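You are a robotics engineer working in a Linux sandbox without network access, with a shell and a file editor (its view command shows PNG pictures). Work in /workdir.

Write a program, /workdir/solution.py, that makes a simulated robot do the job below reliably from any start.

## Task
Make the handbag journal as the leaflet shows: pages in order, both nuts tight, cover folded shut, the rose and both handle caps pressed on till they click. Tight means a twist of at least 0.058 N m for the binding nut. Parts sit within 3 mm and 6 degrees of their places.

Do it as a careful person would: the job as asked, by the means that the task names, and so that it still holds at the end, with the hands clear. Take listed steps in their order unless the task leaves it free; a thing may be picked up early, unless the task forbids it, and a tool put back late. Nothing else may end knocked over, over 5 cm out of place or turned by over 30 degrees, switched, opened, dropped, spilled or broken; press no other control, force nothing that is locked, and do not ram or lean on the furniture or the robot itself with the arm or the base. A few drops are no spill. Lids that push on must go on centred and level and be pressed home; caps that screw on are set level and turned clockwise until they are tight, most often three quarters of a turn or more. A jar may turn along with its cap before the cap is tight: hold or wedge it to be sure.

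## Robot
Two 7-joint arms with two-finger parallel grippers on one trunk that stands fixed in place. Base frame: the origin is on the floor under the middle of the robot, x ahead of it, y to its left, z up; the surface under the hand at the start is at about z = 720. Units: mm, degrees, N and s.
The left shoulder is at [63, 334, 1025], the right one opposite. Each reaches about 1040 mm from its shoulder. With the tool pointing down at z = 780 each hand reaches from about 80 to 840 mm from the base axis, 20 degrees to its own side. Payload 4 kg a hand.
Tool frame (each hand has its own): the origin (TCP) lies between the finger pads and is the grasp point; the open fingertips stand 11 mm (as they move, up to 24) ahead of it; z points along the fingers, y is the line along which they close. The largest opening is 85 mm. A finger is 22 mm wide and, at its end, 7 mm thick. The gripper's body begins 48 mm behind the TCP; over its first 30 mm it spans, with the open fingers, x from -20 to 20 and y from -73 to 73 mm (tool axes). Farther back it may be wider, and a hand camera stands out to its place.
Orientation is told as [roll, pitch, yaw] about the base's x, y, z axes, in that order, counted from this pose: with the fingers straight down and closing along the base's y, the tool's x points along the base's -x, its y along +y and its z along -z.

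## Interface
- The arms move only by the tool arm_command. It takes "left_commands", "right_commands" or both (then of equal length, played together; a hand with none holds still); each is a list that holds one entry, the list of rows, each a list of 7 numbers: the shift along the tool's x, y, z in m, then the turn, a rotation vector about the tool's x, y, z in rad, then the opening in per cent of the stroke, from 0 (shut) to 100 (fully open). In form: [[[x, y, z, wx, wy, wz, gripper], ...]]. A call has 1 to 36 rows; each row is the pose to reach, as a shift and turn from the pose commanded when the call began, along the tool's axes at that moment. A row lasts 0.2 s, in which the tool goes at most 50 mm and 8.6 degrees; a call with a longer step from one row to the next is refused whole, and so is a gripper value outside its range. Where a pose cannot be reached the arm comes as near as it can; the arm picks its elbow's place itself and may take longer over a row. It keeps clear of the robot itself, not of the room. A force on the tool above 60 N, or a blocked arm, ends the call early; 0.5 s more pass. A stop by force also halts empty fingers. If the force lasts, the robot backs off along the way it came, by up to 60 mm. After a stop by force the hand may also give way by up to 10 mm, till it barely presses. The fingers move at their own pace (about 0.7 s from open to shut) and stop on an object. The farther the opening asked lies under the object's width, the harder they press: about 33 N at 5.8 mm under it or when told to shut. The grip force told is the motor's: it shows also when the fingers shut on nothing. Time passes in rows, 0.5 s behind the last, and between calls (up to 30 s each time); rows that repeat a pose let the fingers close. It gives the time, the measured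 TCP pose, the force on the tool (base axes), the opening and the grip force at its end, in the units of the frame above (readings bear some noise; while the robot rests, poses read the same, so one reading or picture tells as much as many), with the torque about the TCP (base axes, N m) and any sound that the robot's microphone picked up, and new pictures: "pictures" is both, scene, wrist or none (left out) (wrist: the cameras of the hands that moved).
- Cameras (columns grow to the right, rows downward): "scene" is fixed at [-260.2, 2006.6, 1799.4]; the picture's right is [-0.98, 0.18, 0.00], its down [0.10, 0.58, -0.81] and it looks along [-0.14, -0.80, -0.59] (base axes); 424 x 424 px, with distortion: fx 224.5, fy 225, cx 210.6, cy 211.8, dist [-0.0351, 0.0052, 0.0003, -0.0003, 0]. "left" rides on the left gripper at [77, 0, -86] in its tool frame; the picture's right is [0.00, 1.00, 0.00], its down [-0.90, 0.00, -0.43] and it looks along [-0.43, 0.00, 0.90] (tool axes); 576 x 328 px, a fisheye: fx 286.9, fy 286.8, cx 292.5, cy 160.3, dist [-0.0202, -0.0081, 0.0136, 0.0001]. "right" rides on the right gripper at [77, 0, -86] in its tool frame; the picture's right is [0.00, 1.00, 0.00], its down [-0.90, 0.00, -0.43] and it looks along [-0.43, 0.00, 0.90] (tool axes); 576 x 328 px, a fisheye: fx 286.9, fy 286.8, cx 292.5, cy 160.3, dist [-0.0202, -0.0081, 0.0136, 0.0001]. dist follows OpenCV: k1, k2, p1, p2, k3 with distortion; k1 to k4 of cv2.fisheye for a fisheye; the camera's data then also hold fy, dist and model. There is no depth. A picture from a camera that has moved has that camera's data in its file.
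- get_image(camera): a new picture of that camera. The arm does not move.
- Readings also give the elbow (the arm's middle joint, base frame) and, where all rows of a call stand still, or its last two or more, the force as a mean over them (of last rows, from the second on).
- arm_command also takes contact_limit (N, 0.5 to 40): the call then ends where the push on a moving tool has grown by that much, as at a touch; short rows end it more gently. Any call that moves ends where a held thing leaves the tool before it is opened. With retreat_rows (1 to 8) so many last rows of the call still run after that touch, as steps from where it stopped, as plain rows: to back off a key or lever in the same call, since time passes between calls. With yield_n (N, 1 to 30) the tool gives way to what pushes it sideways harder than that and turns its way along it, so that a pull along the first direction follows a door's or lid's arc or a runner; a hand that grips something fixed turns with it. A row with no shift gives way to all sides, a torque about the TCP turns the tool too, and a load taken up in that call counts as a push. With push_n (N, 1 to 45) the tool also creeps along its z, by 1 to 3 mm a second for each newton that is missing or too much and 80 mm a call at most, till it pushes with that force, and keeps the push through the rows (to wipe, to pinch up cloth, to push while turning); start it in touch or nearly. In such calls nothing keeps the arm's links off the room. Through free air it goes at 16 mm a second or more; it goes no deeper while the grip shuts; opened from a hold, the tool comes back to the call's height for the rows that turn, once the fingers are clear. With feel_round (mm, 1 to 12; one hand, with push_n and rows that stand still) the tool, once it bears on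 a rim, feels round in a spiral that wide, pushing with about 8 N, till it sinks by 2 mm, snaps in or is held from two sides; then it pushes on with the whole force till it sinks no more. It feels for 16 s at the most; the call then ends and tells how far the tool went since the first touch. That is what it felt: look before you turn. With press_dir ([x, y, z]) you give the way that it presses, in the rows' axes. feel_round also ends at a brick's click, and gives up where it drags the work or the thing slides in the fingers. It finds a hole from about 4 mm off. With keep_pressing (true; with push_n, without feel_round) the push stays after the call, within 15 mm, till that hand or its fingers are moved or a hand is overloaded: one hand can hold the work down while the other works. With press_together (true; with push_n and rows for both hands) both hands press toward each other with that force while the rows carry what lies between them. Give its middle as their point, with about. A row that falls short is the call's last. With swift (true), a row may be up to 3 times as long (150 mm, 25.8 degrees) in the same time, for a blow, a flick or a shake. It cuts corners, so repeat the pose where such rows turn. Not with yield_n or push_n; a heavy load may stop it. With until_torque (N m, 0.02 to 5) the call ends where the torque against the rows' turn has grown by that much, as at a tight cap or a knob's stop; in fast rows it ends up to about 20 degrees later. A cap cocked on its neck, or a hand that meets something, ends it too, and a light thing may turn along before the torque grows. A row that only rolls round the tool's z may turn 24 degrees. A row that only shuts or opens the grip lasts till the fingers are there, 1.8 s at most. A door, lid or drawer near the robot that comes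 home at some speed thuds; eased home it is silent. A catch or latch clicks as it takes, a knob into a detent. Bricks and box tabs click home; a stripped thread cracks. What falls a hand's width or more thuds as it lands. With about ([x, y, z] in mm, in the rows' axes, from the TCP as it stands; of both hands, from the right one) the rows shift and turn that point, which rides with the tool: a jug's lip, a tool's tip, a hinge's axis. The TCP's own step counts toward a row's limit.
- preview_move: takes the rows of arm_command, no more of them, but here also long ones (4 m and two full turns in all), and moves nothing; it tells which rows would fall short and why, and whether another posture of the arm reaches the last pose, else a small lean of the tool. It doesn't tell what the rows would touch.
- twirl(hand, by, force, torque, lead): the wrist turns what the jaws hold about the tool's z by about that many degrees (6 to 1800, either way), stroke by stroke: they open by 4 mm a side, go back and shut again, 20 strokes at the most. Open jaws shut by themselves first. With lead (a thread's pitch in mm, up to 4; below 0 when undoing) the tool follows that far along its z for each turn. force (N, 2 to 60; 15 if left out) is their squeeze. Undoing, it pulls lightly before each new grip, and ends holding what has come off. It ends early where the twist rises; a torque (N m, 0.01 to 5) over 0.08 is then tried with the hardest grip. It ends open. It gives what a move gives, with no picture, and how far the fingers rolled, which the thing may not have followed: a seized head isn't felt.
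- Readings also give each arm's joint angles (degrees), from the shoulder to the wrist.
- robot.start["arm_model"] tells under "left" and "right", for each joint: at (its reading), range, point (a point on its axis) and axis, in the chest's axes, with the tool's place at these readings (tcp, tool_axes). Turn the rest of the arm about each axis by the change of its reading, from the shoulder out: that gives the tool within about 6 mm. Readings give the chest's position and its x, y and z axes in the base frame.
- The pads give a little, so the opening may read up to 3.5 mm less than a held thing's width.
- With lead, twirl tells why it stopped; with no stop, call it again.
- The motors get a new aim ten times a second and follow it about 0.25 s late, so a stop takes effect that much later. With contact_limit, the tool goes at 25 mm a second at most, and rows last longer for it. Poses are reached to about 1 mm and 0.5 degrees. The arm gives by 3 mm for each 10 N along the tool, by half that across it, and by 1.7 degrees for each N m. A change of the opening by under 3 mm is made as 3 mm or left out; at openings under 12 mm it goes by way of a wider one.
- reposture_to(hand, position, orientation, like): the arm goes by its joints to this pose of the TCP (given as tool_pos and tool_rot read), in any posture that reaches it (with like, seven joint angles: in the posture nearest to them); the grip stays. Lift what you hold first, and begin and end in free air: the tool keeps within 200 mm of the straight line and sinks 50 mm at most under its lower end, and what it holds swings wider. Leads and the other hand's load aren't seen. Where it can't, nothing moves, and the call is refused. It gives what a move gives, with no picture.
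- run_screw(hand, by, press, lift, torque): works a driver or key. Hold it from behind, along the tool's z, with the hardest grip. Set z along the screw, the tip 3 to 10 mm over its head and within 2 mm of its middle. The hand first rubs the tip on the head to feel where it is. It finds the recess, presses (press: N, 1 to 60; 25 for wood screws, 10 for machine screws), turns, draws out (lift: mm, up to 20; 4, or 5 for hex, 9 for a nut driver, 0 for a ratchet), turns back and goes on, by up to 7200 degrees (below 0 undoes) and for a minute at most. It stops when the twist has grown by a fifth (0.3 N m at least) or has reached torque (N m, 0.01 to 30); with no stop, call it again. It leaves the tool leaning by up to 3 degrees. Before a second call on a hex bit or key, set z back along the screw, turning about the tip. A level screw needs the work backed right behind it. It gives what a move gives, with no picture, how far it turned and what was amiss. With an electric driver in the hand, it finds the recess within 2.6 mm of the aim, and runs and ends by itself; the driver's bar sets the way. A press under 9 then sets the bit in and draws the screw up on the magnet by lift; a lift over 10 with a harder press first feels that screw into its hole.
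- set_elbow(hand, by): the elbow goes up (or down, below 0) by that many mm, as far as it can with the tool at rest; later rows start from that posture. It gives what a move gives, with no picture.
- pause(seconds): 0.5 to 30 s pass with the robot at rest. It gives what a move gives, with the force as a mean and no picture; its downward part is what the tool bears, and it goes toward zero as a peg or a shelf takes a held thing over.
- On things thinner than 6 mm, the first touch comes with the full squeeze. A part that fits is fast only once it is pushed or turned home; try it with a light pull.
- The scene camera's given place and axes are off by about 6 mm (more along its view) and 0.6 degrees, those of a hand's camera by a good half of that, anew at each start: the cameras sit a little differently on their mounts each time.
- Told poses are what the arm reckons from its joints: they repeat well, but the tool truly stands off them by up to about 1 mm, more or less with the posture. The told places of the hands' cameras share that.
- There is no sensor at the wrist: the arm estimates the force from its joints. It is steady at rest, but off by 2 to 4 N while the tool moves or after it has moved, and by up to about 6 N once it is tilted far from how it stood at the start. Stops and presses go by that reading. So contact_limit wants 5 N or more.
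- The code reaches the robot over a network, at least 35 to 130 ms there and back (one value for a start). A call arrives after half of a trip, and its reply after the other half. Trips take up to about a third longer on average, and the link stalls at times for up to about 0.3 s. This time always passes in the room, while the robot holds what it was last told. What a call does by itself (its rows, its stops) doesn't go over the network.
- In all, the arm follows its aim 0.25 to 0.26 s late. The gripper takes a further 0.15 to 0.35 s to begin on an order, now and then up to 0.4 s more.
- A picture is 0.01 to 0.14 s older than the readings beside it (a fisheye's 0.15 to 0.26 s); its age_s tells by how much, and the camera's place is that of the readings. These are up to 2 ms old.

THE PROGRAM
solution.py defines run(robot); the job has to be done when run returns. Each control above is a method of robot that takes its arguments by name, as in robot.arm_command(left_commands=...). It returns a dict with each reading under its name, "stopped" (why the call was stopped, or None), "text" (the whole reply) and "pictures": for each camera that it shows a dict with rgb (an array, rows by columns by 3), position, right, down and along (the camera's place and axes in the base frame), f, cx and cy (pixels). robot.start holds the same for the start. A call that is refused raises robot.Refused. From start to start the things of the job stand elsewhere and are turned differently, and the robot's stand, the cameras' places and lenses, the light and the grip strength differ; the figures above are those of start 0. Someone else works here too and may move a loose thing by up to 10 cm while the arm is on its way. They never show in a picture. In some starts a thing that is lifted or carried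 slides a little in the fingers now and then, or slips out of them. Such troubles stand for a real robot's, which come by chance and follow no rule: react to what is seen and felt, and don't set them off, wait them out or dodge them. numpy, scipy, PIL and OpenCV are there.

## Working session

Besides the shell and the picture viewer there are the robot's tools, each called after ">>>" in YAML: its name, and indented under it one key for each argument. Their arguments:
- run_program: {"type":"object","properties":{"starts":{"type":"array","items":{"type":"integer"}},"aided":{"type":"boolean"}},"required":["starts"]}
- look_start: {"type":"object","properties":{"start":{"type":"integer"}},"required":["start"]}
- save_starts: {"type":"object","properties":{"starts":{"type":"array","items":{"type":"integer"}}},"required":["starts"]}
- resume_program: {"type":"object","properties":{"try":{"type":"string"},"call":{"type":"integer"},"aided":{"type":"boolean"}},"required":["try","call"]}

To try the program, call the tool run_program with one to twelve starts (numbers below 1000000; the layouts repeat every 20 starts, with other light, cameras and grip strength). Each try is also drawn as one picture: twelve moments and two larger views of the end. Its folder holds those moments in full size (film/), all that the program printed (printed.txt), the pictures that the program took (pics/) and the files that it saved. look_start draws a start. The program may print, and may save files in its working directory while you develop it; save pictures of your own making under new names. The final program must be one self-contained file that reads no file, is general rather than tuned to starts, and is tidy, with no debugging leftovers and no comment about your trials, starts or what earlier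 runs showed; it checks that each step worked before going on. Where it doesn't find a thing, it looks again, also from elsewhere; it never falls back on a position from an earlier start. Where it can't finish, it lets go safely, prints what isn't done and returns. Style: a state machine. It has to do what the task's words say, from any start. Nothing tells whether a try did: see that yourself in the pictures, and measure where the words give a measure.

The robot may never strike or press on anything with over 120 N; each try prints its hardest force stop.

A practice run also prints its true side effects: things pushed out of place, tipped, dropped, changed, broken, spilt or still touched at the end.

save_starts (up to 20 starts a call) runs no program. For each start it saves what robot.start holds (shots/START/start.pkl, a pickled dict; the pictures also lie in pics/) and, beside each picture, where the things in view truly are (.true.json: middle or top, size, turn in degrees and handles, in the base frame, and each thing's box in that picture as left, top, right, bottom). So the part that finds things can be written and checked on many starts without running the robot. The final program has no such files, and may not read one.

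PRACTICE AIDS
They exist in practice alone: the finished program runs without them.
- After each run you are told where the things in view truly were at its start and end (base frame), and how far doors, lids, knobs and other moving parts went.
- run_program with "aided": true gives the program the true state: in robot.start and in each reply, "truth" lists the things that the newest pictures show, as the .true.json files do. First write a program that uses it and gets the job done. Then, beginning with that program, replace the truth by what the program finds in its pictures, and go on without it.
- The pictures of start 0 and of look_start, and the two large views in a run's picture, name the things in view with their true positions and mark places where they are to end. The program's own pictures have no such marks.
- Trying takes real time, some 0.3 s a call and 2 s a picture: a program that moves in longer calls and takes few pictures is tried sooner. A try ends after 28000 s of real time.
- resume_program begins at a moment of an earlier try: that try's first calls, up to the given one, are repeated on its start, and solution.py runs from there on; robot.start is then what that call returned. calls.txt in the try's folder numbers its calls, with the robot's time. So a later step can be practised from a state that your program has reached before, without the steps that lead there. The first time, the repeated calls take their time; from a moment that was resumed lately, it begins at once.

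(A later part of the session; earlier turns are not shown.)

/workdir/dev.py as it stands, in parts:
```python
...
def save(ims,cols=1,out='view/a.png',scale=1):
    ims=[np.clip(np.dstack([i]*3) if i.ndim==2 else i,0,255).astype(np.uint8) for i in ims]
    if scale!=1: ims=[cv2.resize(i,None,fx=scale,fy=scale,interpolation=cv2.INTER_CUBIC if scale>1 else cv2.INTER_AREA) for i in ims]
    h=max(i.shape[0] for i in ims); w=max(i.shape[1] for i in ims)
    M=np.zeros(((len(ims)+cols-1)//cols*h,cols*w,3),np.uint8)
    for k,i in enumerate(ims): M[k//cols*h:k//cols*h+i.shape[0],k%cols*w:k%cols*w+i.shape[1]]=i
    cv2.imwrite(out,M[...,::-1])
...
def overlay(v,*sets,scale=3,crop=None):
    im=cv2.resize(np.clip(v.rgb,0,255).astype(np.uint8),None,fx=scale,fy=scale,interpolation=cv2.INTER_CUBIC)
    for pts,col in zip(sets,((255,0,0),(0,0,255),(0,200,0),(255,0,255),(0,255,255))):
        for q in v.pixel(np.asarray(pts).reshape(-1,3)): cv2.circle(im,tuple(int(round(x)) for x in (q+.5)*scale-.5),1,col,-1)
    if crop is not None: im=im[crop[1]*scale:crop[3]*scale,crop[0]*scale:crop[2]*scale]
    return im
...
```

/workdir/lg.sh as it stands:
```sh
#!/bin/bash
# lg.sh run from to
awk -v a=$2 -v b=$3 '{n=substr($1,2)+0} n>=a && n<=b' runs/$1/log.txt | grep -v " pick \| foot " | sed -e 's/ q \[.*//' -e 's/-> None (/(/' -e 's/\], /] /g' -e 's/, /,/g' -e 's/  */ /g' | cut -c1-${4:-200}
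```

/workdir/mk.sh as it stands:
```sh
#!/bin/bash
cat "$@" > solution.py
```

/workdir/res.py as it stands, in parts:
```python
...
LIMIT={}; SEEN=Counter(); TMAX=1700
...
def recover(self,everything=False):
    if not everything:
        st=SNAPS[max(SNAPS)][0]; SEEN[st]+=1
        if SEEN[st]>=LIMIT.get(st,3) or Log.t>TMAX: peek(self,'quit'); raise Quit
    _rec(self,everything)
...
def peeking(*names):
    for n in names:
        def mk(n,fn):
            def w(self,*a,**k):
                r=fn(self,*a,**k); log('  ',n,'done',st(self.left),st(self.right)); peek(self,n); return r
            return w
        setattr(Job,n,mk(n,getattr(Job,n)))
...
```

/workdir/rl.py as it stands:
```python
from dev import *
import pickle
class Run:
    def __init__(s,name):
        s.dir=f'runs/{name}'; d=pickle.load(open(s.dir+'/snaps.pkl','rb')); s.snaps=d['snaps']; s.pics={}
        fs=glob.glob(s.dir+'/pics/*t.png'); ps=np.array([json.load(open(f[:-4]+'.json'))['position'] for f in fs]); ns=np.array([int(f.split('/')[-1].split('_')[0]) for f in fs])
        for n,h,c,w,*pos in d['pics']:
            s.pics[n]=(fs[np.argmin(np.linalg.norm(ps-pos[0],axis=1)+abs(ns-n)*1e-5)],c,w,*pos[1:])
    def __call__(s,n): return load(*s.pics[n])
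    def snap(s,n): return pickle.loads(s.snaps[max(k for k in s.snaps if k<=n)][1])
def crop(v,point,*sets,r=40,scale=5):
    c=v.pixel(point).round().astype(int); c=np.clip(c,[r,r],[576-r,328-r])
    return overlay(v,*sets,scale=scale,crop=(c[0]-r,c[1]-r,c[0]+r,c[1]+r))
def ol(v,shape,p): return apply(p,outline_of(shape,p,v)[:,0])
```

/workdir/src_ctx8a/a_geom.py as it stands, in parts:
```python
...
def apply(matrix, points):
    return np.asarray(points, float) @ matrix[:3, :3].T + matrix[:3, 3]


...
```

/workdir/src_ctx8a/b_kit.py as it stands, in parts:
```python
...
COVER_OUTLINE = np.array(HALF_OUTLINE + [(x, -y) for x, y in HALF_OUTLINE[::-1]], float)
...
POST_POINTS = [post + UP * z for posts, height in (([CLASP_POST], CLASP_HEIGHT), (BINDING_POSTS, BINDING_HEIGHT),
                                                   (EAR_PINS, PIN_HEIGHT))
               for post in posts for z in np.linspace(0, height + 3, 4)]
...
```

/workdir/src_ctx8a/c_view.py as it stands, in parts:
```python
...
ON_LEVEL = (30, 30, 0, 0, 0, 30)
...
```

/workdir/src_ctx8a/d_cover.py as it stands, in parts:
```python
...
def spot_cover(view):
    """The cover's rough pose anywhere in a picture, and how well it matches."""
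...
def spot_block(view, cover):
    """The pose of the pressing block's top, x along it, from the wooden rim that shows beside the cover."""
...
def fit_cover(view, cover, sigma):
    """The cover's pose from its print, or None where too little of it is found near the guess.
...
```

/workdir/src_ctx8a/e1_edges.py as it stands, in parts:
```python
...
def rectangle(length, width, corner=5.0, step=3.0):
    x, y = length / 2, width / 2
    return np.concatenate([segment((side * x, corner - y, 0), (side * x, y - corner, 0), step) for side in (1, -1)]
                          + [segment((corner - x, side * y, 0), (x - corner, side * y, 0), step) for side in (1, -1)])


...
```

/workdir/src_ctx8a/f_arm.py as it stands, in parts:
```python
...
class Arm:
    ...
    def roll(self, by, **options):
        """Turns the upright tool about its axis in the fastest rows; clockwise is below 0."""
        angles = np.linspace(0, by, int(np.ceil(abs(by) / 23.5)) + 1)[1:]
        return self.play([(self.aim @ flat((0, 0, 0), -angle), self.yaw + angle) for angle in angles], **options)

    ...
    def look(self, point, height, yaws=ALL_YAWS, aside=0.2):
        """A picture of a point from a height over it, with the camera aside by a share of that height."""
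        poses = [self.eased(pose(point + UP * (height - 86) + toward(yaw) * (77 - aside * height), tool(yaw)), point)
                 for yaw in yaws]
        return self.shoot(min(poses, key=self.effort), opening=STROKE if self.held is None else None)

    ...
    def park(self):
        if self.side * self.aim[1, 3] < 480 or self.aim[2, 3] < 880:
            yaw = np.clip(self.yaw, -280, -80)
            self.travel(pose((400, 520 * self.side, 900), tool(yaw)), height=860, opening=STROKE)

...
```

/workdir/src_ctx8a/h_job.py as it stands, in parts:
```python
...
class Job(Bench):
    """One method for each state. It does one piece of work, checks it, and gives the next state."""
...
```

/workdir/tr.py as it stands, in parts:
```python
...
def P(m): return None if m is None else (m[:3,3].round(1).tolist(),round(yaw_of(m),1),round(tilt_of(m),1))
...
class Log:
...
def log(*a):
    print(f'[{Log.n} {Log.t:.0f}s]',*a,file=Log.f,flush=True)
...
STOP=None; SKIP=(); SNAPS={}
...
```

```bash
cd /workdir && ./lg.sh 028_start58 225 320 170 | grep -v "locate\|fit_edges\|likeliest" | head -90
```

```text
[225 456s] right touch ([616.7,-19.2,773.0] 0.1,131.0) -> True ([618.2,-25.1,807.3] 0.0,130.8) w 0.0 F [0.3,0.3,-0.2]
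[226 457s] right push 7 ([618.4,-25.5,807.0] 0.1,130.6) w 0.0 F [-1.6,-1.3,6.7]
[226 457s] corner right -> [-20.16,30.17,53.1]
[226 457s] corner right -> [-20.16,30.17,53.1]
[227 461s] right push 9 [-0.04,-15.84,-0.0] ([618.6,-30.7,805.1] 0.2,129.9) w 0.0 F [0.8,7.4,9.2]
[227 461s] corner right -> [-25.13,30.01,51.39]
[229 464s] right push 12 ([618.7,-35.9,801.7] 0.4,119.8) w 0.0 F [-1.7,3.6,12.4]
[230 466s] == PRESS_ROSE real 890
[236 477s] fit_part ['V233','V236'] rose [513.41,369.96,732.0] -> [([518.1,373.0,727.7] 0.0,0.0),0.61]
[236 477s] true [516.0,373.0,732.0] yaw -138.0 tilt 0 | fit [518.1,373.0,733.2] dir 0 tilt 0
[241 488s] left touch ([518.0,373.1,767.4] 15.0,180.0) ([518.0,373.1,754.4] 15.0,180.0) -> False ([519.1,373.5,754.3] 15.1,180.0) w 40.6 F [0.0,0.3,0.3]
[242 490s] left grip 0 ([518.9,373.5,754.5] 15.1,180.0) w 23.8 F [0.1,0.2,0.3]
[244 493s] DROP 0.4 27 ([573.9,227.7,778.4] -165.1,26.4)
[245 494s] left grip 31.8 ([563.0,225.2,802.8] 15.0,153.5) w 32.4 F [-0.9,0.4,0.5]
[247 496s] left grip 0 ([563.2,225.8,817.8] 14.9,153.5) w 0.0 F [0.1,0.3,-0.2]
[247 496s] XX Trouble dropped on purpose
[248 497s] left grip 6.0 ([563.0,225.7,818.0] 14.9,153.4) w 5.9 F [0.0,0.3,-0.2]
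[249 498s] == PRESS_ROSE real 1066
[251 501s] leads rose V251 [(0.49,633,152),(0.48,695,84),(0.47,694,150),(0.43,602,118),(0.43,663,117),(0.43,631,84)]
[253 504s] leads rose V253 [(0.49,633,152),(0.48,695,84),(0.47,694,150),(0.43,602,118),(0.43,663,117),(0.43,631,84)]
[254 506s] leads rose V254 [(0.49,633,152),(0.48,695,84),(0.47,694,150),(0.43,602,118),(0.43,663,117),(0.43,631,84)]
[255 508s] leads rose V255 [(0.49,633,152),(0.48,695,84),(0.47,694,150),(0.43,602,118),(0.43,663,117),(0.43,631,84)]
[256 510s] leads rose V256 [(1.05,706,233),(0.49,633,152),(0.48,695,84),(0.47,694,150),(0.43,602,118),(0.43,663,117)]
[261 518s] fit_part ['V258','V261'] rose [704.92,237.23,732.0] -> [([708.5,244.4,739.8] 9.0,85.4),0.48]
[261 518s] true [707.0,239.0,738.0] yaw -157.0 tilt 84 | fit [709.5,239.0,740.2] dir -80 tilt 85
[267 534s] fit_part ['V258','V261','V264','V267'] rose [704.92,237.23,732.0] -> [([708.4,244.6,739.3] 8.8,86.3),0.46]
[267 534s] true [707.0,239.0,738.0] yaw -157.0 tilt 84 | fit [709.3,239.2,739.7] dir -80 tilt 86
[272 547s] left touch ([710.3,232.9,767.5] -80.3,160.0) ([710.3,232.9,754.5] -80.3,160.0) -> False ([709.8,233.5,754.8] -80.2,159.7) w 40.2 F [0.1,-0.4,0.8]
[273 548s] left grip 0 ([710.3,233.4,754.6] -80.2,159.7) w 23.8 F [-0.5,-0.1,0.6]
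[278 557s] left touch ([709.4,285.1,740.4] -80.2,136.3) -> True ([709.1,286.0,752.5] -80.3,136.4) w 23.8 F [0.4,-0.3,-0.9]
[279 558s] left grip 37.8 ([709.3,285.9,752.3] -79.9,136.4) w 37.8 F [0.5,-0.8,-1.3]
[286 569s] fit_part ['V283','V286'] rose [707.84,276.75,732.0] -> [([709.6,277.7,729.0] 0.0,0.0),0.61]
[286 569s] true [707.0,277.0,732.0] yaw -102.0 tilt 0 | fit [709.6,277.7,734.5] dir 0 tilt 0
[291 580s] left touch ([709.6,277.8,768.2] -0.0,180.0) ([709.6,277.8,755.2] -0.0,180.0) -> False ([710.2,278.0,755.2] -0.1,179.9) w 39.8 F [-0.1,-1.1,0.9]
[292 581s] left grip 0 ([710.0,277.9,755.5] -0.1,179.9) w 23.8 F [-0.2,-0.8,1.0]
[294 586s] fit_held V294 rose ([651.2,-12.7,809.3] -90.2,0.2) -> ([651.0,-12.9,809.3] -90.2,0.2)
[294 586s] fit_bag V294 ([650.8,9.2,737.1] 89.9,0.0) -> None
[295 588s] fit_bag V295 ([650.8,9.2,737.1] 89.9,0.0) -> None
[296 590s] fit_bag V296 ([650.8,9.2,737.1] 89.9,0.0) -> None
[297 592s] fit_bag V297 ([650.8,9.2,737.1] 89.9,0.0) -> None
[297 592s] XX Trouble the cover is not where it was
[301 600s] left touch ([710.0,277.9,755.5] -0.1,179.9) -> False ([710.6,278.1,755.5] -0.4,179.9) w 23.8 F [0.1,-1.1,1.5]
[302 602s] left grip 29.8 ([710.8,277.9,754.8] -0.4,179.9) w 29.6 F [-0.7,0.1,-0.1]
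[303 603s] == PRESS_ROSE real 1636
[309 612s] fit_part ['V306','V309'] rose [706.45,275.25,732.0] -> [([710.6,277.9,728.5] 0.0,0.0),0.63]
[309 612s] true [708.0,278.0,732.0] yaw -102.0 tilt 0 | fit [710.6,277.9,734.0] dir 0 tilt 0
[314 624s] left touch ([710.6,277.9,768.0] -0.0,180.0) ([710.6,277.9,755.0] -0.0,180.0) -> False ([710.7,278.0,755.6] -0.2,179.9) w 40.6 F [-0.5,-0.1,0.1]
[315 625s] left grip 0 ([711.1,278.0,755.4] -0.1,179.9) w 23.8 F [-0.3,-0.2,0.0]
[317 630s] fit_held V317 rose ([650.2,-12.8,807.4] -90.3,0.3) -> ([650.2,-13.3,807.4] -90.3,0.3)
[317 630s] fit_bag V317 ([650.8,9.2,737.1] 89.9,0.0) -> None
[318 632s] fit_bag V318 ([650.8,9.2,737.1] 89.9,0.0) -> None
[319 634s] fit_bag V319 ([650.8,9.2,737.1] 89.9,0.0) -> None
[320 636s] fit_bag V320 ([650.8,9.2,737.1] 89.9,0.0) -> None
[320 636s] XX Trouble the cover is not where it was
```

```bash
cd /workdir && ./lg.sh 028_start58 160 231 170 | grep -v "fit_edges\|likeliest" | grep -A60 "== FOLD_FRONT" | head -70; for s in 46 47 49 51 58; do echo == $s; ./lg.sh 028_start$s 0 600 170 | grep "corner\|== FOLD\|XX.*fl\|XX.*pan" | uniq | head -24 | cut -d' ' -f1,3- | tr '\n' ';'; echo; done
```

```text
[183 371s] == FOLD_FRONT real 454
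[185 379s] fit_cover V185 ([650.6,9.1,737.1] 89.9,0.0) -> ([650.8,9.2,737.1] 89.9,0.0)
[190 392s] right touch ([623.7,-49.2,750.0] 0.1,131.0) -> True ([623.7,-49.5,755.0] 0.3,130.7) w 0.0 F [0.0,-0.2,0.3]
[190 392s] corner right -> [-44.2,25.1,1.07]
[191 393s] right push 12 ([623.9,-49.3,754.9] 0.4,130.3) w 0.0 F [-3.4,-2.5,12.4]
[201 413s] right touch ([623.8,-80.2,750.0] 0.1,131.0) -> True ([624.3,-80.0,755.1] 0.1,130.8) w 0.0 F [0.5,0.7,-0.5]
[201 413s] corner right -> [-74.73,24.46,1.14]
[202 415s] right push 12 ([624.5,-79.9,754.9] 0.3,130.5) w 0.0 F [-3.2,-2.0,11.9]
[210 427s] left touch ([650.9,44.7,774.9] -0.1,131.0) -> True ([650.0,42.4,782.6] -0.3,130.5) w 0.0 F [0.9,-0.3,-0.8]
[211 428s] left push 7 ([650.0,41.5,781.8] -0.4,130.7) w 0.0 F [-1.5,1.4,7.9]
[211 428s] corner left -> [16.68,0.94,25.96]
[211 428s] corner left -> [16.68,0.94,25.96]
[212 433s] left push 9 [0.04,17.32,0.0] ([650.5,56.8,772.2] -0.3,131.1) w 0.0 F [-4.5,7.5,9.2]
[212 433s] corner left -> [32.11,0.45,16.25]
[213 434s] left push 14 ([650.9,56.3,771.9] -0.3,130.8) w 0.0 F [-5.9,7.7,14.4]
[213 434s] == FOLD_FLAP real 714
[225 456s] right touch ([616.7,-19.2,773.0] 0.1,131.0) -> True ([618.2,-25.1,807.3] 0.0,130.8) w 0.0 F [0.3,0.3,-0.2]
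[226 457s] right push 7 ([618.4,-25.5,807.0] 0.1,130.6) w 0.0 F [-1.6,-1.3,6.7]
[226 457s] corner right -> [-20.16,30.17,53.1]
[226 457s] corner right -> [-20.16,30.17,53.1]
[227 461s] right push 9 [-0.04,-15.84,-0.0] ([618.6,-30.7,805.1] 0.2,129.9) w 0.0 F [0.8,7.4,9.2]
[227 461s] corner right -> [-25.13,30.01,51.39]
[228 462s] locate ['V228'] ([648.6,10.4,735.2] 90.1,0.0) -> [([656.6,17.4,735.2] 90.1,0.0),0.25]
[229 464s] right push 12 ([618.7,-35.9,801.7] 0.4,119.8) w 0.0 F [-1.7,3.6,12.4]
[230 466s] == PRESS_ROSE real 890
== 46
[132 == FOLD_FRONT real 331;[140 corner right -> [-45.01,25.18,1.16];[152 corner right -> [-74.81,24.78,1.16];[162 corner left -> [20.76,0.68,29.5];[163 corner left -> [27.99,0.22,25.17];[164 == FOLD_FLAP real 612;[177 corner right -> [-14.55,32.4,39.91];[178 corner right -> [-34.48,32.0,31.29];[179 XX Trouble the flap does not lie shut over the clasp post;[181 == FOLD_FLAP real 780;[193 corner right -> [-13.18,31.8,26.17];[194 corner right -> [-31.32,32.21,27.64];
== 47
[146 == FOLD_FRONT real 373;[154 corner right -> [-43.5,25.48,1.03];[166 corner right -> [-75.04,24.63,1.1];[176 corner left -> [20.39,0.09,29.43];[177 corner left -> [27.16,0.29,24.87];[178 == FOLD_FLAP real 647;[191 corner right -> [-13.79,32.02,25.66];[192 corner right -> [-28.69,33.0,27.12];
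== 49
[125 == FOLD_FRONT real 327;[133 corner right -> [-44.44,24.92,1.17];[145 corner right -> [-74.28,25.37,1.22];[155 corner left -> [19.72,-0.3,29.85];[156 corner left -> [28.33,-0.66,25.57];[157 == FOLD_FLAP real 602;[170 corner right -> [-14.6,33.14,40.09];[171 corner right -> [-32.83,32.67,31.95];[172 XX Trouble the flap does not lie shut over the clasp post;[174 == FOLD_FLAP real 779;[186 corner right -> [-13.62,32.48,25.85];[187 corner right -> [-28.27,33.35,26.8];
== 51
[161 == FOLD_FRONT real 419;[169 corner right -> [-44.54,25.04,1.97];[180 corner right -> [-75.15,24.34,1.77];[190 corner left -> [19.97,0.22,29.86];[191 corner left -> [26.94,0.7,25.01];[192 == FOLD_FLAP real 685;[205 corner right -> [-13.67,31.9,26.4];[206 corner right -> [-29.87,32.21,27.78];
== 58
[183 == FOLD_FRONT real 454;[190 corner right -> [-44.2,25.1,1.07];[201 corner right -> [-74.73,24.46,1.14];[211 corner left -> [16.68,0.94,25.96];[212 corner left -> [32.11,0.45,16.25];[213 == FOLD_FLAP real 714;[226 corner right -> [-20.16,30.17,53.1];[227 corner right -> [-25.13,30.01,51.39];
```

```bash
cd /workdir && ls runs/028_start58/film; python3 -c "
from rl import *
r=Run('028_start58'); print(sorted(r.pics)[-60:-30])
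save([r(n).rgb for n in (185,228,294,296)],2)"; ./lg.sh 028_start58 0 186 170 | grep "==\|XX" | tr '\n' ';'; sed -n 188,214p runs/028_start58/calls.txt | cut -c1-200
```

```text
00_0s.png
01_48s.png
02_88s.png
03_132s.png
04_192s.png
05_267s.png
06_333s.png
07_463s.png
08_636s.png
09_787s.png
10_920s.png
11_1035s.png
[340, 341, 342, 343, 352, 355, 358, 363, 364, 365, 366, 375, 378, 381, 386, 387, 388, 389, 398, 401, 404, 409, 410, 411, 412, 421, 424, 427, 432, 433]
[0 0s] == SURVEY real 0;[4 26s] == SEAT_COVER real 37;[20 69s] == SEAT_COVER real 87;[21 72s] == CALIBRATE real 93;[50 138s] == SEAT_COVER real 172;[51 141s] == CALIBRATE real 176;[51 141s] == STACK_PAGES real 176;[62 162s] XX Trouble the left arm stopped: stopped in row 3 (left hand): the held thing left the tool; the commanded pose is now the measured one;[64 165s] == STACK_PAGES real 198;[86 203s] == STACK_PAGES real 248;[102 228s] == STACK_PAGES real 278;[118 252s] == STACK_PAGES real 313;[134 277s] == STACK_PAGES real 345;[150 300s] == STACK_PAGES real 375;[150 300s] == MAKE_ROOM real 375;[173 347s] == MAKE_ROOM real 432;[183 371s] == FOLD_FRONT real 454;188 388.1 s arm_command
189 390.3 s arm_command
190 391.7 s arm_command
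191 393.4 s arm_command
192 394.2 s arm_command
193 395.7 s arm_command
194 397.2 s arm_command
195 400.0 s arm_command
196 406.5 s arm_command
197 407.5 s arm_command
198 408.2 s arm_command
199 409.2 s arm_command
200 411.6 s arm_command
201 412.9 s arm_command
202 414.7 s arm_command
203 415.8 s arm_command
204 416.8 s arm_command
205 418.2 s arm_command
206 419.7 s arm_command
207 421.1 s arm_command
208 422.1 s arm_command
209 425.2 s arm_command
210 426.7 s arm_command
211 427.8 s arm_command
212 432.8 s arm_command
213 434.5 s arm_command
214 435.9 s arm_command
```

View /workdir/view/a.png

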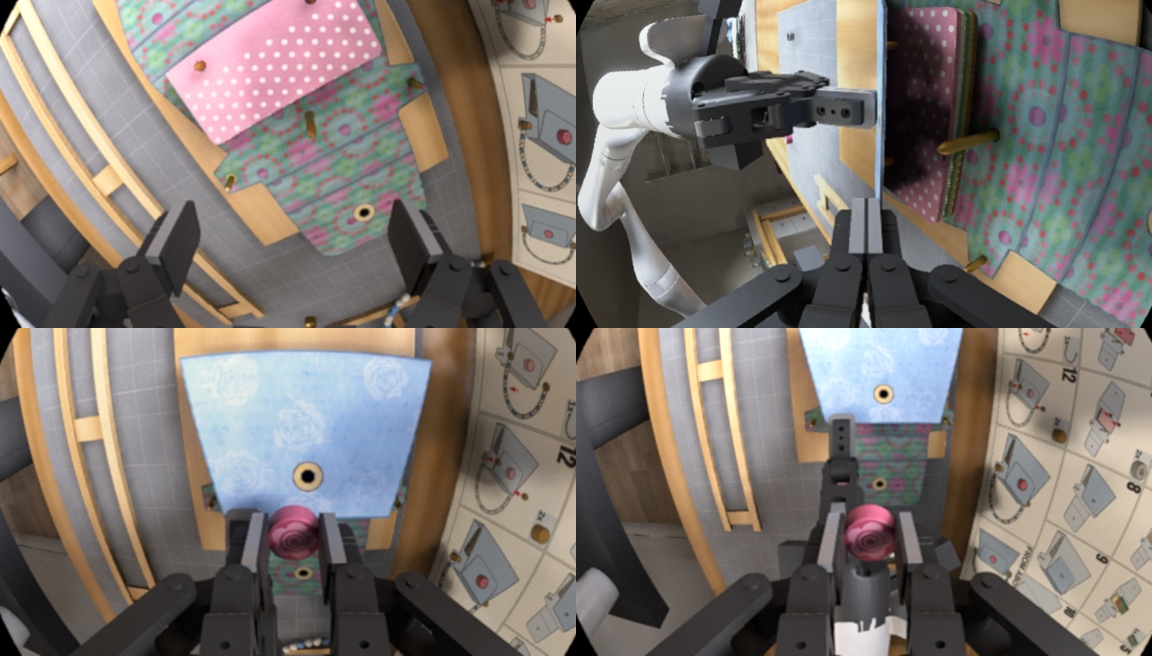

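```bash
cd /workdir && python3 -c "
from rl import *
r=Run('028_start58'); c=r.snap(213)['cover']; b=r.snap(213)['block']
out=np.c_[COVER_OUTLINE,np.zeros(len(COVER_OUTLINE))]
pts=np.concatenate([np.linspace(a,bb,12) for a,bb in zip(out,np.roll(out,1,0))])
ims=[overlay(r(n),apply(c,pts),apply(c,POST_POINTS),apply(b,rectangle(231,160)[:,0]),scale=1) for n in (185,228,296,297)]
ims+=[cv2.resize(cv2.imread('runs/028_start58/film/'+f)[...,::-1],(576,576))[150:478] for f in ('06_333s.png','07_463s.png')]
save(ims,2)"; cat runs/028_start58/printed.txt | tail -5 | cut -c1-600
```

```text
PRESS_ROS@465 Trouble while pressing the rose on: the cover is not where it was
PRESS_ROS@488 Trouble while pressing the rose on: the cover is not where it was
PRESS_ROS@511 Trouble while pressing the rose on: the cover is not where it was
end 530 1035.0 real 4076
QUIT
```

View /workdir/view/a.png

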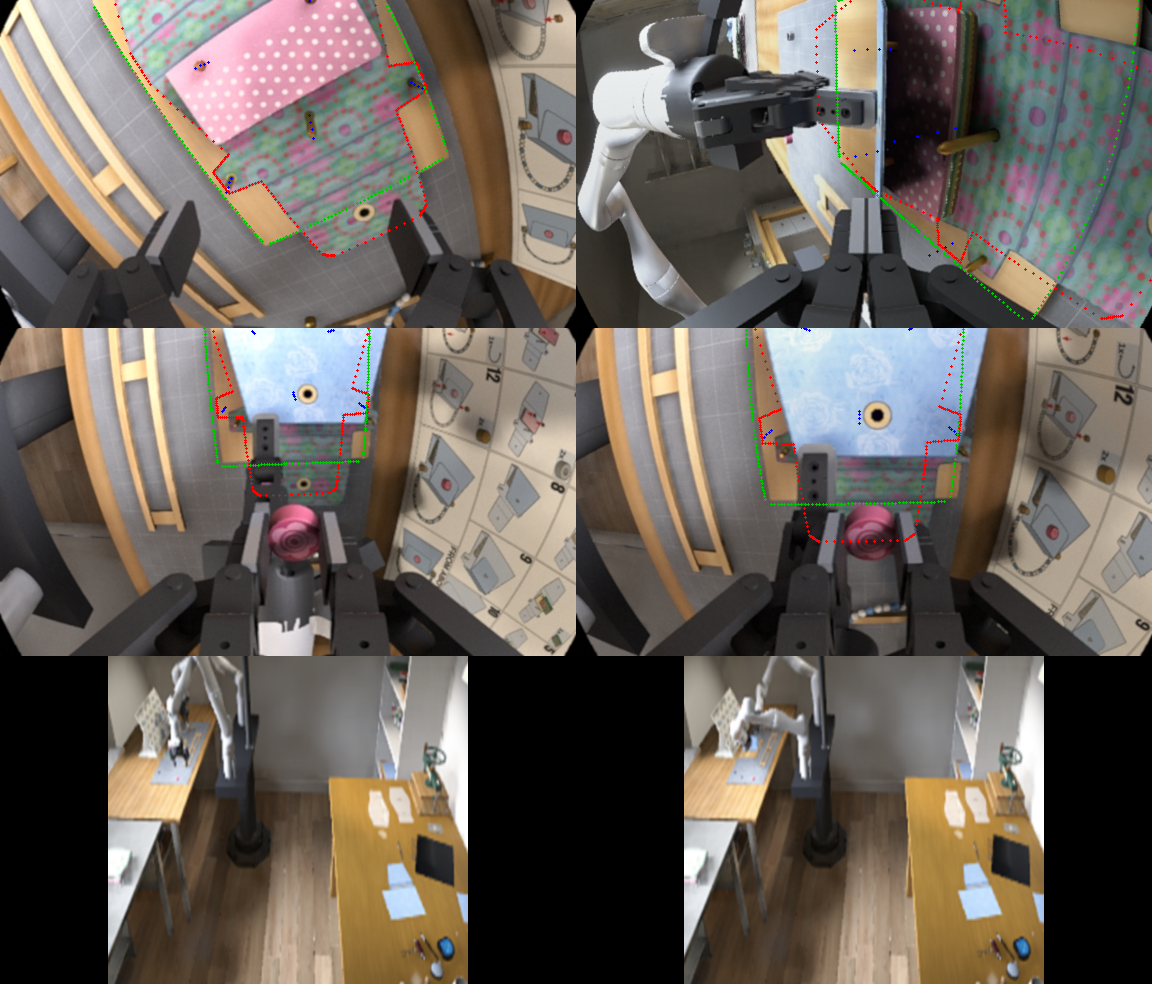

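```bash
cd /workdir && ls runs/028_start58/pics | head -5; python3 -c "
from rl import *
r=Run('028_start58'); s=r.snap(213); c=s['cover']; b=s['block']; print(P(c),P(b), P(s['right']['bias']))
print(sorted(k for k in r.pics if 170<k<300))
for n in (185,228,251,253,254,255,256,294,295,296,297):
    v=r(n); bl,sc=spot_block(v,c); 
    f=fit_cover(v,c,ON_LEVEL)
    cv,s2=spot_cover(v)
    print(n,'block',P(bl),round(sc,2),'cover',P(cv),round(s2,2),P(f))
"; ./lg.sh 028_start58 183 230 260 | grep '!' 
```

```text
000_left.json
000_left.png
000_right.json
000_right.png
000_scene.json
([650.83, 9.2, 737.13], 89.87, 0.0) ([647.25, 24.62, 734.0], 90.0, 0.0) ([-2.15, -1.38, -1.91], 0.22, 0.0)
[177, 180, 183, 185, 228, 233, 236, 239, 251, 253, 254, 255, 256, 258, 261, 264, 267, 270, 283, 286, 289, 294, 295, 296, 297]
185 block ([646.59, 23.35, 734.0], 90.0, 0.0) 0.6 cover ([649.59, 8.85, 734.0], 90.0, 0.0) 0.38 ([650.83, 9.2, 737.13], 89.87, 0.0)
228 block ([786.91, -175.1, 734.0], 90.0, 0.0) 0.04 cover ([654.91, -14.1, 734.0], 90.0, 0.0) 0.3 None
251 block ([469.09, 534.56, 734.0], 90.0, 0.0) 0.2 cover ([462.09, 406.06, 734.0], 86.0, 0.0) 0.15 None
253 block ([650.32, 27.13, 734.0], 90.0, 0.0) 0.17 cover ([457.82, 276.63, 734.0], 86.0, 0.0) 0.14 None
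254 block ([495.02, 534.85, 734.0], 90.0, 0.0) 0.26 cover ([461.52, 437.35, 734.0], 86.0, 0.0) 0.2 None
255 block ([494.88, 533.49, 734.0], 90.0, 0.0) 0.25 cover ([460.88, 434.99, 734.0], 86.0, 0.0) 0.2 None
256 block ([821.12, 216.03, 734.0], 90.0, 0.0) 0.27 cover ([700.62, 251.53, 734.0], 90.0, 0.0) 0.15 None
294 block ([533.47, -11.05, 734.0], 90.0, 0.0) 0.33 cover ([659.97, 28.45, 734.0], 180.0, 0.0) 0.16 None
295 block ([651.5, 27.44, 734.0], 90.0, 0.0) 0.33 cover ([765.5, -45.56, 734.0], 176.0, 0.0) 0.15 None
296 block ([652.41, 28.92, 734.0], 90.0, 0.0) 0.33 cover ([660.91, -8.58, 734.0], 90.0, 0.0) 0.27 None
297 block ([651.89, 27.3, 734.0], 90.0, 0.0) 0.33 cover ([693.89, -66.2, 734.0], -2.0, 0.0) 0.15 None
```

```bash
cd /workdir && cp opt.py opt_torture.py && cat > opt.py <<'EOF'

import os
START=int(os.getcwd().split('start')[-1].split('_')[0])
RESUME=("028_start58",183); STOP="FOLD_FLAP"; LIMIT={"FOLD_FRONT":1}
def peek(job,tag):
    for h in('left','right'):
        r=job.robot.get_image(camera=h); Log.n-=1
        cv2.imwrite(f'peek_{Log.n:03d}_{tag}_{h}.jpg',np.asarray(r['pictures'][h]['rgb'],np.uint8)[...,::-1])
        if h=='right': log('  TRUTH',tag,[(t['name'],t.get('centre') or t.get('top'),t['yaw']) for t in r.get('truth') or [] if any(k in t['name'] for k in('cover','block','board'))])
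peeking('hook_panel','lead_panel','hold_down','close_panel')
_ff=Job.fold_front
def ff(self):
    s=_ff(self); self.recover(everything=True); self.right.park(); v=self.left.look(self.cover[:3,3],200,(-120,-90)); peek(self,'open'); return s
Job.fold_front=ff
EOF
./mk.sh src/[a-z]*.py tr.py res.py opt.py
```

```text
(no output)
```

>>> resume_program:
  try: "028_start58"
  call: 183
  aided: true

```text
start 58: the program crashed; ended at 392 s after 10 calls; force stops 0; side effects: hj cover strip is still touched; picture: runs/029_start58/film.png
truly, at the start (base frame, mm): journal cover middle [635.0, 137.0, 753.0], turned 108.0 degrees; board page middle [480.0, 30.0, 735.0], turned -90.0 degrees; board page middle [480.0, -155.0, 735.0], turned -90.0 degrees; board page middle [480.0, 215.0, 735.0], turned -90.0 degrees; board page middle [480.0, -63.0, 735.0], turned -90.0 degrees; board page middle [480.0, 122.0, 735.0], turned -90.0 degrees; bead handle middle [667.0, -220.0, 735.0], turned 136.0 degrees; binding nut middle [611.0, 369.0, 730.0], turned 34.0 degrees; binding nut middle [695.0, 314.0, 730.0], turned -58.0 degrees; rose button middle [515.0, 373.0, 732.0], turned -138.0 degrees; handle cap middle [540.0, -217.0, 732.0], turned 176.0 degrees; handle cap middle [513.0, -370.0, 726.0], turned -175.0 degrees; page rest middle [480.0, 26.0, 730.0], turned -90.0 degrees; project board middle [575.0, 30.0, 723.0], turned -90.0 degrees; journal cover flap middle [602.0, 239.0, 734.0], turned to -0.0 degrees (shut 90.0, open 0.0); handle rest middle [625.0, -286.0, 730.0], turned -90.0 degrees
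truly, at the end (base frame, mm): journal cover middle [649.0, 10.0, 753.0], turned -90.0 degrees; board page middle [648.0, 31.0, 737.0], turned -90.0 degrees; board page middle [648.0, 31.0, 740.0], turned -90.0 degrees; board page middle [649.0, 31.0, 743.0], turned -90.0 degrees; board page middle [648.0, 31.0, 746.0], turned -90.0 degrees; board page middle [648.0, 31.0, 749.0], turned -90.0 degrees; bead handle middle [665.0, -274.0, 736.0], turned 137.0 degrees; binding nut middle [611.0, 369.0, 730.0], turned 34.0 degrees; binding nut middle [695.0, 314.0, 730.0], turned -58.0 degrees; rose button middle [515.0, 373.0, 732.0], turned -137.0 degrees; handle cap middle [540.0, -217.0, 732.0], turned 176.0 degrees; journal cover top strip middle [649.0, -55.0, 735.0], turned to 0.1 degrees (shut 90.0, open 0.0); journal cover flap middle [649.0, -97.0, 735.0], turned to -0.0 degrees (shut 90.0, open 0.0); pressing block middle [645.0, 26.0, 730.0], turned -90.0 degrees; journal cover front panel middle [649.0, 134.0, 735.0], turned to -0.0 degrees (shut 90.0, open 0.0); project board middle [575.0, 30.0, 723.0], turned -90.0 degrees
truly, parts that move: journal cover flap turns from 90 (shut) to 0 (open) degrees: -0 at the start, -0 to -0 on the way, -0 at the end; journal cover top strip turns from 90 (shut) to 0 (open) degrees: -0.1 at the start, -0.1 to 0.5 on the way, 0.1 at the end; journal cover spine turns from 90 (shut) to 0 (open) degrees: -0.1 at the start, -0.1 to 0 on the way, 0 at the end; journal cover front panel turns from 90 (shut) to 0 (open) degrees: -0 at the start, -0 to -0 on the way, -0 at the end
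FOLD_FRON@183 end 191 391.4 real 348
Traceback (most recent call last):
  File "solution.py", line 2119, in run
    try: _run2(robot)
         ~~~~~^^^^^^^
  File "solution.py", line 2079, in run
    try: _run(Spy(robot))
         ~~~~^^^^^^^^^^^^
  File "solution.py", line 1979, in run
    state = getattr(job, state.name.lower())()
  File "solution.py", line 2133, in ff
    s=_ff(self); self.recover(everything=True); self.right.park(); v=self.left.look(self.cover[:3,3],200,(-120,-90)); peek(self,'open'); return s
  File "solution.py", line 2073, in w
    try: return fn(self)
                ~~^^^^^^
  File "solution.py", line 1882, in fold_front
    self.hold_down(-44, 25)
    ~~~~~~~~~~~~~~^^^^^^^^^
  File "solution.py", line 2114, in w
    r=fn(self,*a,**k); log('  ',n,'done',st(self.left),st(self.right)); peek(self,n); return r
                                                                        ~~~~^^^^^^^^
  File "solution.py", line 2129, in peek
    if h=='right': log('  TRUTH',tag,[(t['name'],t.get('centre') or t.get('top'),t['yaw']) for t in r.get('truth') or [] if any(k in t['name'] for k in('cover','block','board'))])
                                                                                 ~^^^^^^^
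KeyError: 'yaw'
```

```bash
cd /workdir && sed -i "s/t.get('centre') or t.get('top'),t\['yaw'\])/t.get('centre') or t.get('top'),t.get('yaw'),t.get('tilt'))/" opt.py && grep -n TRUTH opt.py | cut -c1-200 && ./mk.sh src/[a-z]*.py tr.py res.py opt.py && python3 -m py_compile solution.py && echo ok
```

```text
9:        if h=='right': log('  TRUTH',tag,[(t['name'],t.get('centre') or t.get('top'),t.get('yaw'),t.get('tilt')) for t in r.get('truth') or [] if any(k in t['name'] for k in('cover','block','board')
ok
```

>>> resume_program:
  try: "028_start58"
  call: 183
  aided: true

```text
start 58: the program ran to its end; ended at 453 s after 61 calls; force stops 0; side effects: none; picture: runs/030_start58/film.png
truly, at the start (base frame, mm): journal cover middle [635.0, 137.0, 753.0], turned 108.0 degrees; board page middle [480.0, 30.0, 735.0], turned -90.0 degrees; board page middle [480.0, -155.0, 735.0], turned -90.0 degrees; board page middle [480.0, 215.0, 735.0], turned -90.0 degrees; board page middle [480.0, -63.0, 735.0], turned -90.0 degrees; board page middle [480.0, 122.0, 735.0], turned -90.0 degrees; bead handle middle [667.0, -220.0, 735.0], turned 136.0 degrees; binding nut middle [611.0, 369.0, 730.0], turned 34.0 degrees; binding nut middle [695.0, 314.0, 730.0], turned -58.0 degrees; rose button middle [515.0, 373.0, 732.0], turned -138.0 degrees; handle cap middle [540.0, -217.0, 732.0], turned 176.0 degrees; handle cap middle [513.0, -370.0, 726.0], turned -175.0 degrees; page rest middle [480.0, 26.0, 730.0], turned -90.0 degrees; project board middle [575.0, 30.0, 723.0], turned -90.0 degrees; journal cover flap middle [602.0, 239.0, 734.0], turned to -0.0 degrees (shut 90.0, open 0.0); handle rest middle [625.0, -286.0, 730.0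], turned -90.0 degrees
truly, at the end (base frame, mm): journal cover middle [653.0, -5.0, 753.0], turned -90.0 degrees; board page middle [653.0, 15.0, 749.0], turned -90.0 degrees; bead handle middle [665.0, -274.0, 736.0], turned 137.0 degrees; handle cap middle [540.0, -217.0, 732.0], turned 176.0 degrees; handle cap middle [513.0, -370.0, 726.0], turned -175.0 degrees; handle rest middle [625.0, -286.0, 730.0], turned -90.0 degrees
truly, parts that move: journal cover flap turns from 90 (shut) to 0 (open) degrees: -0 at the start, -0 to 0.4 on the way, 0.4 at the end; journal cover top strip turns from 90 (shut) to 0 (open) degrees: 0.5 at the start, -0.2 to 0.6 on the way, 0 at the end; journal cover front panel turns from 90 (shut) to 0 (open) degrees: -0 at the start, -0 to 96.2 on the way, 55.4 at the end; journal cover spine turns from 90 (shut) to 0 (open) degrees: 0 at the start, -0.1 to 101.9 on the way, 60 at the end
FOLD_FRON@183 The journal is finished.
end 222 453.3 real 497
```

```bash
cd /workdir && ./lg.sh 030_start58 183 230 330 | grep "TRUTH\|corner\|XX" | sed -e "s/journal cover/c/g" -e "s/'//g" -e 's/pressing //' -e 's/project //' ; ls runs/030_start58/*.jpg | wc -l
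```

```text
[190 391s] corner right -> [-44.2,25.31,1.06]
[191 392s] TRUTH hold_down [(c,[649.0,10.0,753.0] -90.0,0),(board page,[648.0,31.0,737.0] -90.0,0),(board page,[648.0,31.0,740.0] -90.0,0),(board page,[649.0,31.0,743.0] -90.0,0),(board page,[648.0,31.0,746.0] -90.0,0),(board page,[649.0,31.0,749.0] -90.0,0),(c top strip,[649.0,-55.0,735.0] 
[195 399s] TRUTH hook_panel [(c,[650.0,9.0,753.0] -91.0,0),(board page,[650.0,30.0,737.0] -91.0,0),(board page,[650.0,30.0,740.0] -91.0,0),(board page,[651.0,30.0,743.0] -91.0,0),(board page,[650.0,30.0,746.0] -90.0,0),(board page,[650.0,30.0,749.0] -91.0,0),(c top strip,[650.0,-55.0,735.0] 
[196 406s] TRUTH lead_panel [(c,[651.0,-7.0,752.0] -90.0,0),(board page,[651.0,15.0,737.0] -90.0,0),(board page,[651.0,15.0,740.0] -90.0,0),(board page,[651.0,15.0,743.0] -90.0,0),(board page,[651.0,15.0,746.0] -90.0,0),(board page,[651.0,15.0,749.0] -90.0,0),(c top strip,[651.0,-72.0,735.0]
[201 412s] corner right -> [-75.27,25.15,1.29]
[202 414s] TRUTH hold_down [(c,[651.0,-6.0,752.0] -90.0,0),(board page,[651.0,15.0,737.0] -90.0,0),(board page,[651.0,15.0,740.0] -90.0,0),(board page,[652.0,15.0,743.0] -90.0,0),(board page,[651.0,15.0,746.0] -90.0,0),(board page,[651.0,15.0,749.0] -90.0,0),(c top strip,[651.0,-71.0,735.0] 
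[203 416s] TRUTH lead_panel [(c,[652.0,-6.0,752.0] -90.0,0),(board page,[651.0,15.0,737.0] -90.0,0),(board page,[651.0,15.0,740.0] -90.0,0),(board page,[652.0,15.0,743.0] -90.0,0),(board page,[651.0,15.0,746.0] -90.0,0),(board page,[651.0,14.0,749.0] -90.0,0),(c top strip,[651.0,-71.0,735.0]
[204 417s] TRUTH lead_panel [(c,[652.0,-6.0,752.0] -90.0,0),(board page,[651.0,15.0,737.0] -90.0,0),(board page,[651.0,15.0,740.0] -90.0,0),(board page,[652.0,15.0,743.0] -90.0,0),(board page,[651.0,15.0,746.0] -90.0,0),(board page,[651.0,14.0,749.0] -90.0,0),(c front panel,[652.0,5.0,790.0]
[205 418s] TRUTH lead_panel [(c,[652.0,-6.0,753.0] -90.0,0),(board page,[651.0,15.0,737.0] -90.0,0),(board page,[651.0,15.0,740.0] -90.0,0),(board page,[652.0,15.0,743.0] -90.0,0),(board page,[651.0,15.0,746.0] -90.0,0),(board page,[651.0,14.0,749.0] -90.0,0),(c front panel,[652.0,5.0,790.0]
[206 420s] TRUTH lead_panel [(c,[652.0,-6.0,752.0] -90.0,0),(board page,[652.0,15.0,737.0] -90.0,0),(board page,[652.0,15.0,740.0] -90.0,0),(board page,[652.0,15.0,743.0] -90.0,0),(board page,[651.0,15.0,746.0] -90.0,0),(board page,[652.0,14.0,749.0] -90.0,0),(c front panel,[652.0,5.0,790.0]
[207 421s] TRUTH lead_panel [(c,[652.0,-6.0,753.0] -90.0,0),(board page,[652.0,15.0,737.0] -90.0,0),(board page,[652.0,16.0,740.0] -90.0,0),(board page,[652.0,15.0,743.0] -90.0,0),(board page,[651.0,15.0,746.0] -90.0,0),(board page,[652.0,14.0,749.0] -90.0,0),(c front panel,[652.0,5.0,790.0]
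[211 428s] corner left -> [16.04,1.49,27.0]
[211 428s] corner left -> [16.04,1.49,27.0]
[212 433s] TRUTH close_panel [(c,[653.0,-5.0,752.0] -90.0,0),(c spine,[653.0,46.0,747.0] None,None),(c top strip,[653.0,-70.0,735.0] None,None),(c flap,[652.0,-112.0,735.0] None,None),(block,[647.0,27.0,730.0] -90.0,0),(c front panel,[653.0,0.0,755.
[212 433s] corner left -> [24.94,1.1,26.0]
[220 448s] TRUTH open [(c,[653.0,-5.0,753.0] -90.0,0),(board page,[653.0,15.0,749.0] -90.0,0),(c front panel,[653.0,39.0,799.0] None,None),(c top strip,[653.0,-70.0,735.0] None,None),(block,[647.0,27.0,730.0] -90.0,0),(c flap,[653.0,-112.0,735.0] None,None),(p
22
```

```bash
cd /workdir && grep " done \| push " runs/030_start58/log.txt | sed -e "s/'q', \[[^]]*\]//g" -e 's/ q \[.*//' -e "s/'//g" -e 's/, /,/g' | cut -c1-220 | head -16; python3 -c "
from dev import *
fs=sorted(glob.glob('runs/030_start58/peek_19[156]*.jpg'))+sorted(glob.glob('runs/030_start58/peek_220*left.jpg'))+sorted(glob.glob('runs/030_start58/peek_212*right.jpg')); print(fs)
save([cv2.imread(f)[...,::-1] for f in fs],2,scale=.85)"
```

```text
[191 392s]    right push 12 -> None ([624.0,-49.2,754.9],0.4,130.7) w 0.0 F [-4.0,-2.3,11.7]
[191 392s]    hold_down done (([651.7,179.0,815.3],0.0,131.0),w,85.0,F,[1.1,-0.2,-0.9],) (([624.0,-49.2,754.9],0.4,130.7),w,0.0,F,[-4.0,-2.3,11.7],)
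[195 399s]    hook_panel done (([654.2,163.4,780.1],0.4,132.3),w,85.4,F,[1.2,11.9,-1.7],) (([624.0,-49.2,754.9],0.4,130.7),w,0.0,F,[-4.0,-2.3,11.7],)
[196 406s]    lead_panel done (([646.5,6.4,840.2],-0.5,129.8),w,85.0,F,[0.1,0.4,-1.1],) (([624.0,-49.2,754.9],0.4,130.7),w,0.0,F,[-4.0,-2.3,11.7],)
[202 414s]    right push 12 -> None ([624.1,-80.3,755.1],0.0,130.6) w 0.0 F [-3.8,-2.8,12.0]
[202 414s]    hold_down done (([646.5,6.4,840.2],-0.5,129.8),w,85.0,F,[0.1,0.4,-1.1],) (([624.1,-80.3,755.1],0.0,130.6),w,0.0,F,[-3.8,-2.8,12.0],)
[203 416s]    lead_panel done (([647.1,-4.8,825.0],-0.5,129.9),w,85.0,F,[0.2,0.0,-0.7],) (([624.1,-80.3,755.1],0.0,130.6),w,0.0,F,[-3.8,-2.8,12.0],)
[204 417s]    lead_panel done (([646.3,6.8,822.6],-0.5,129.9),w,64.4,F,[0.3,-1.9,-0.5],) (([624.1,-80.3,755.1],0.0,130.6),w,0.0,F,[-3.8,-2.8,12.0],)
[205 418s]    lead_panel done (([647.1,17.7,816.6],-0.5,130.0),w,42.5,F,[1.0,-1.3,-1.5],) (([624.1,-80.3,755.1],0.0,130.6),w,0.0,F,[-3.8,-2.8,12.0],)
[206 420s]    lead_panel done (([646.5,25.9,810.0],-0.4,130.0),w,21.1,F,[0.6,-1.0,-0.6],) (([624.1,-80.3,755.1],0.0,130.6),w,0.0,F,[-3.8,-2.8,12.0],)
[207 421s]    lead_panel done (([646.7,32.4,801.4],-0.4,130.0),w,0.0,F,[0.7,-0.6,-1.4],) (([624.1,-80.3,755.1],0.0,130.6),w,0.0,F,[-3.8,-2.8,12.0],)
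[211 428s]    left push 7 -> None ([649.6,40.9,782.9],-0.2,130.9) w 0.0 F [-1.7,0.6,6.6]
[212 433s]    left push 9 [0.02,17.96,0.0] -> None ([649.9,49.8,781.9],-0.2,130.9) w 0.0 F [-2.2,-0.4,8.8]
[212 433s]    close_panel done (([649.9,49.8,781.9],-0.2,130.9),w,0.0,F,[-2.2,-0.4,8.8],) (([624.1,-80.3,755.1],0.0,130.6),w,0.0,F,[-3.8,-2.8,12.0],)
[213 435s]    left push 14 -> None ([650.2,49.3,781.8],-0.3,130.7) w 0.0 F [-3.5,-0.1,14.6]
['runs/030_start58/peek_191_hold_down_left.jpg', 'runs/030_start58/peek_191_hold_down_right.jpg', 'runs/030_start58/peek_195_hook_panel_left.jpg', 'runs/030_start58/peek_195_hook_panel_right.jpg', 'runs/030_start58/peek_196_lead_panel_left.jpg', 'runs/030_start58/peek_196_lead_panel_right.jpg', 'runs/030_start58/peek_220_open_left.jpg', 'runs/030_start58/peek_212_close_panel_right.jpg']
```

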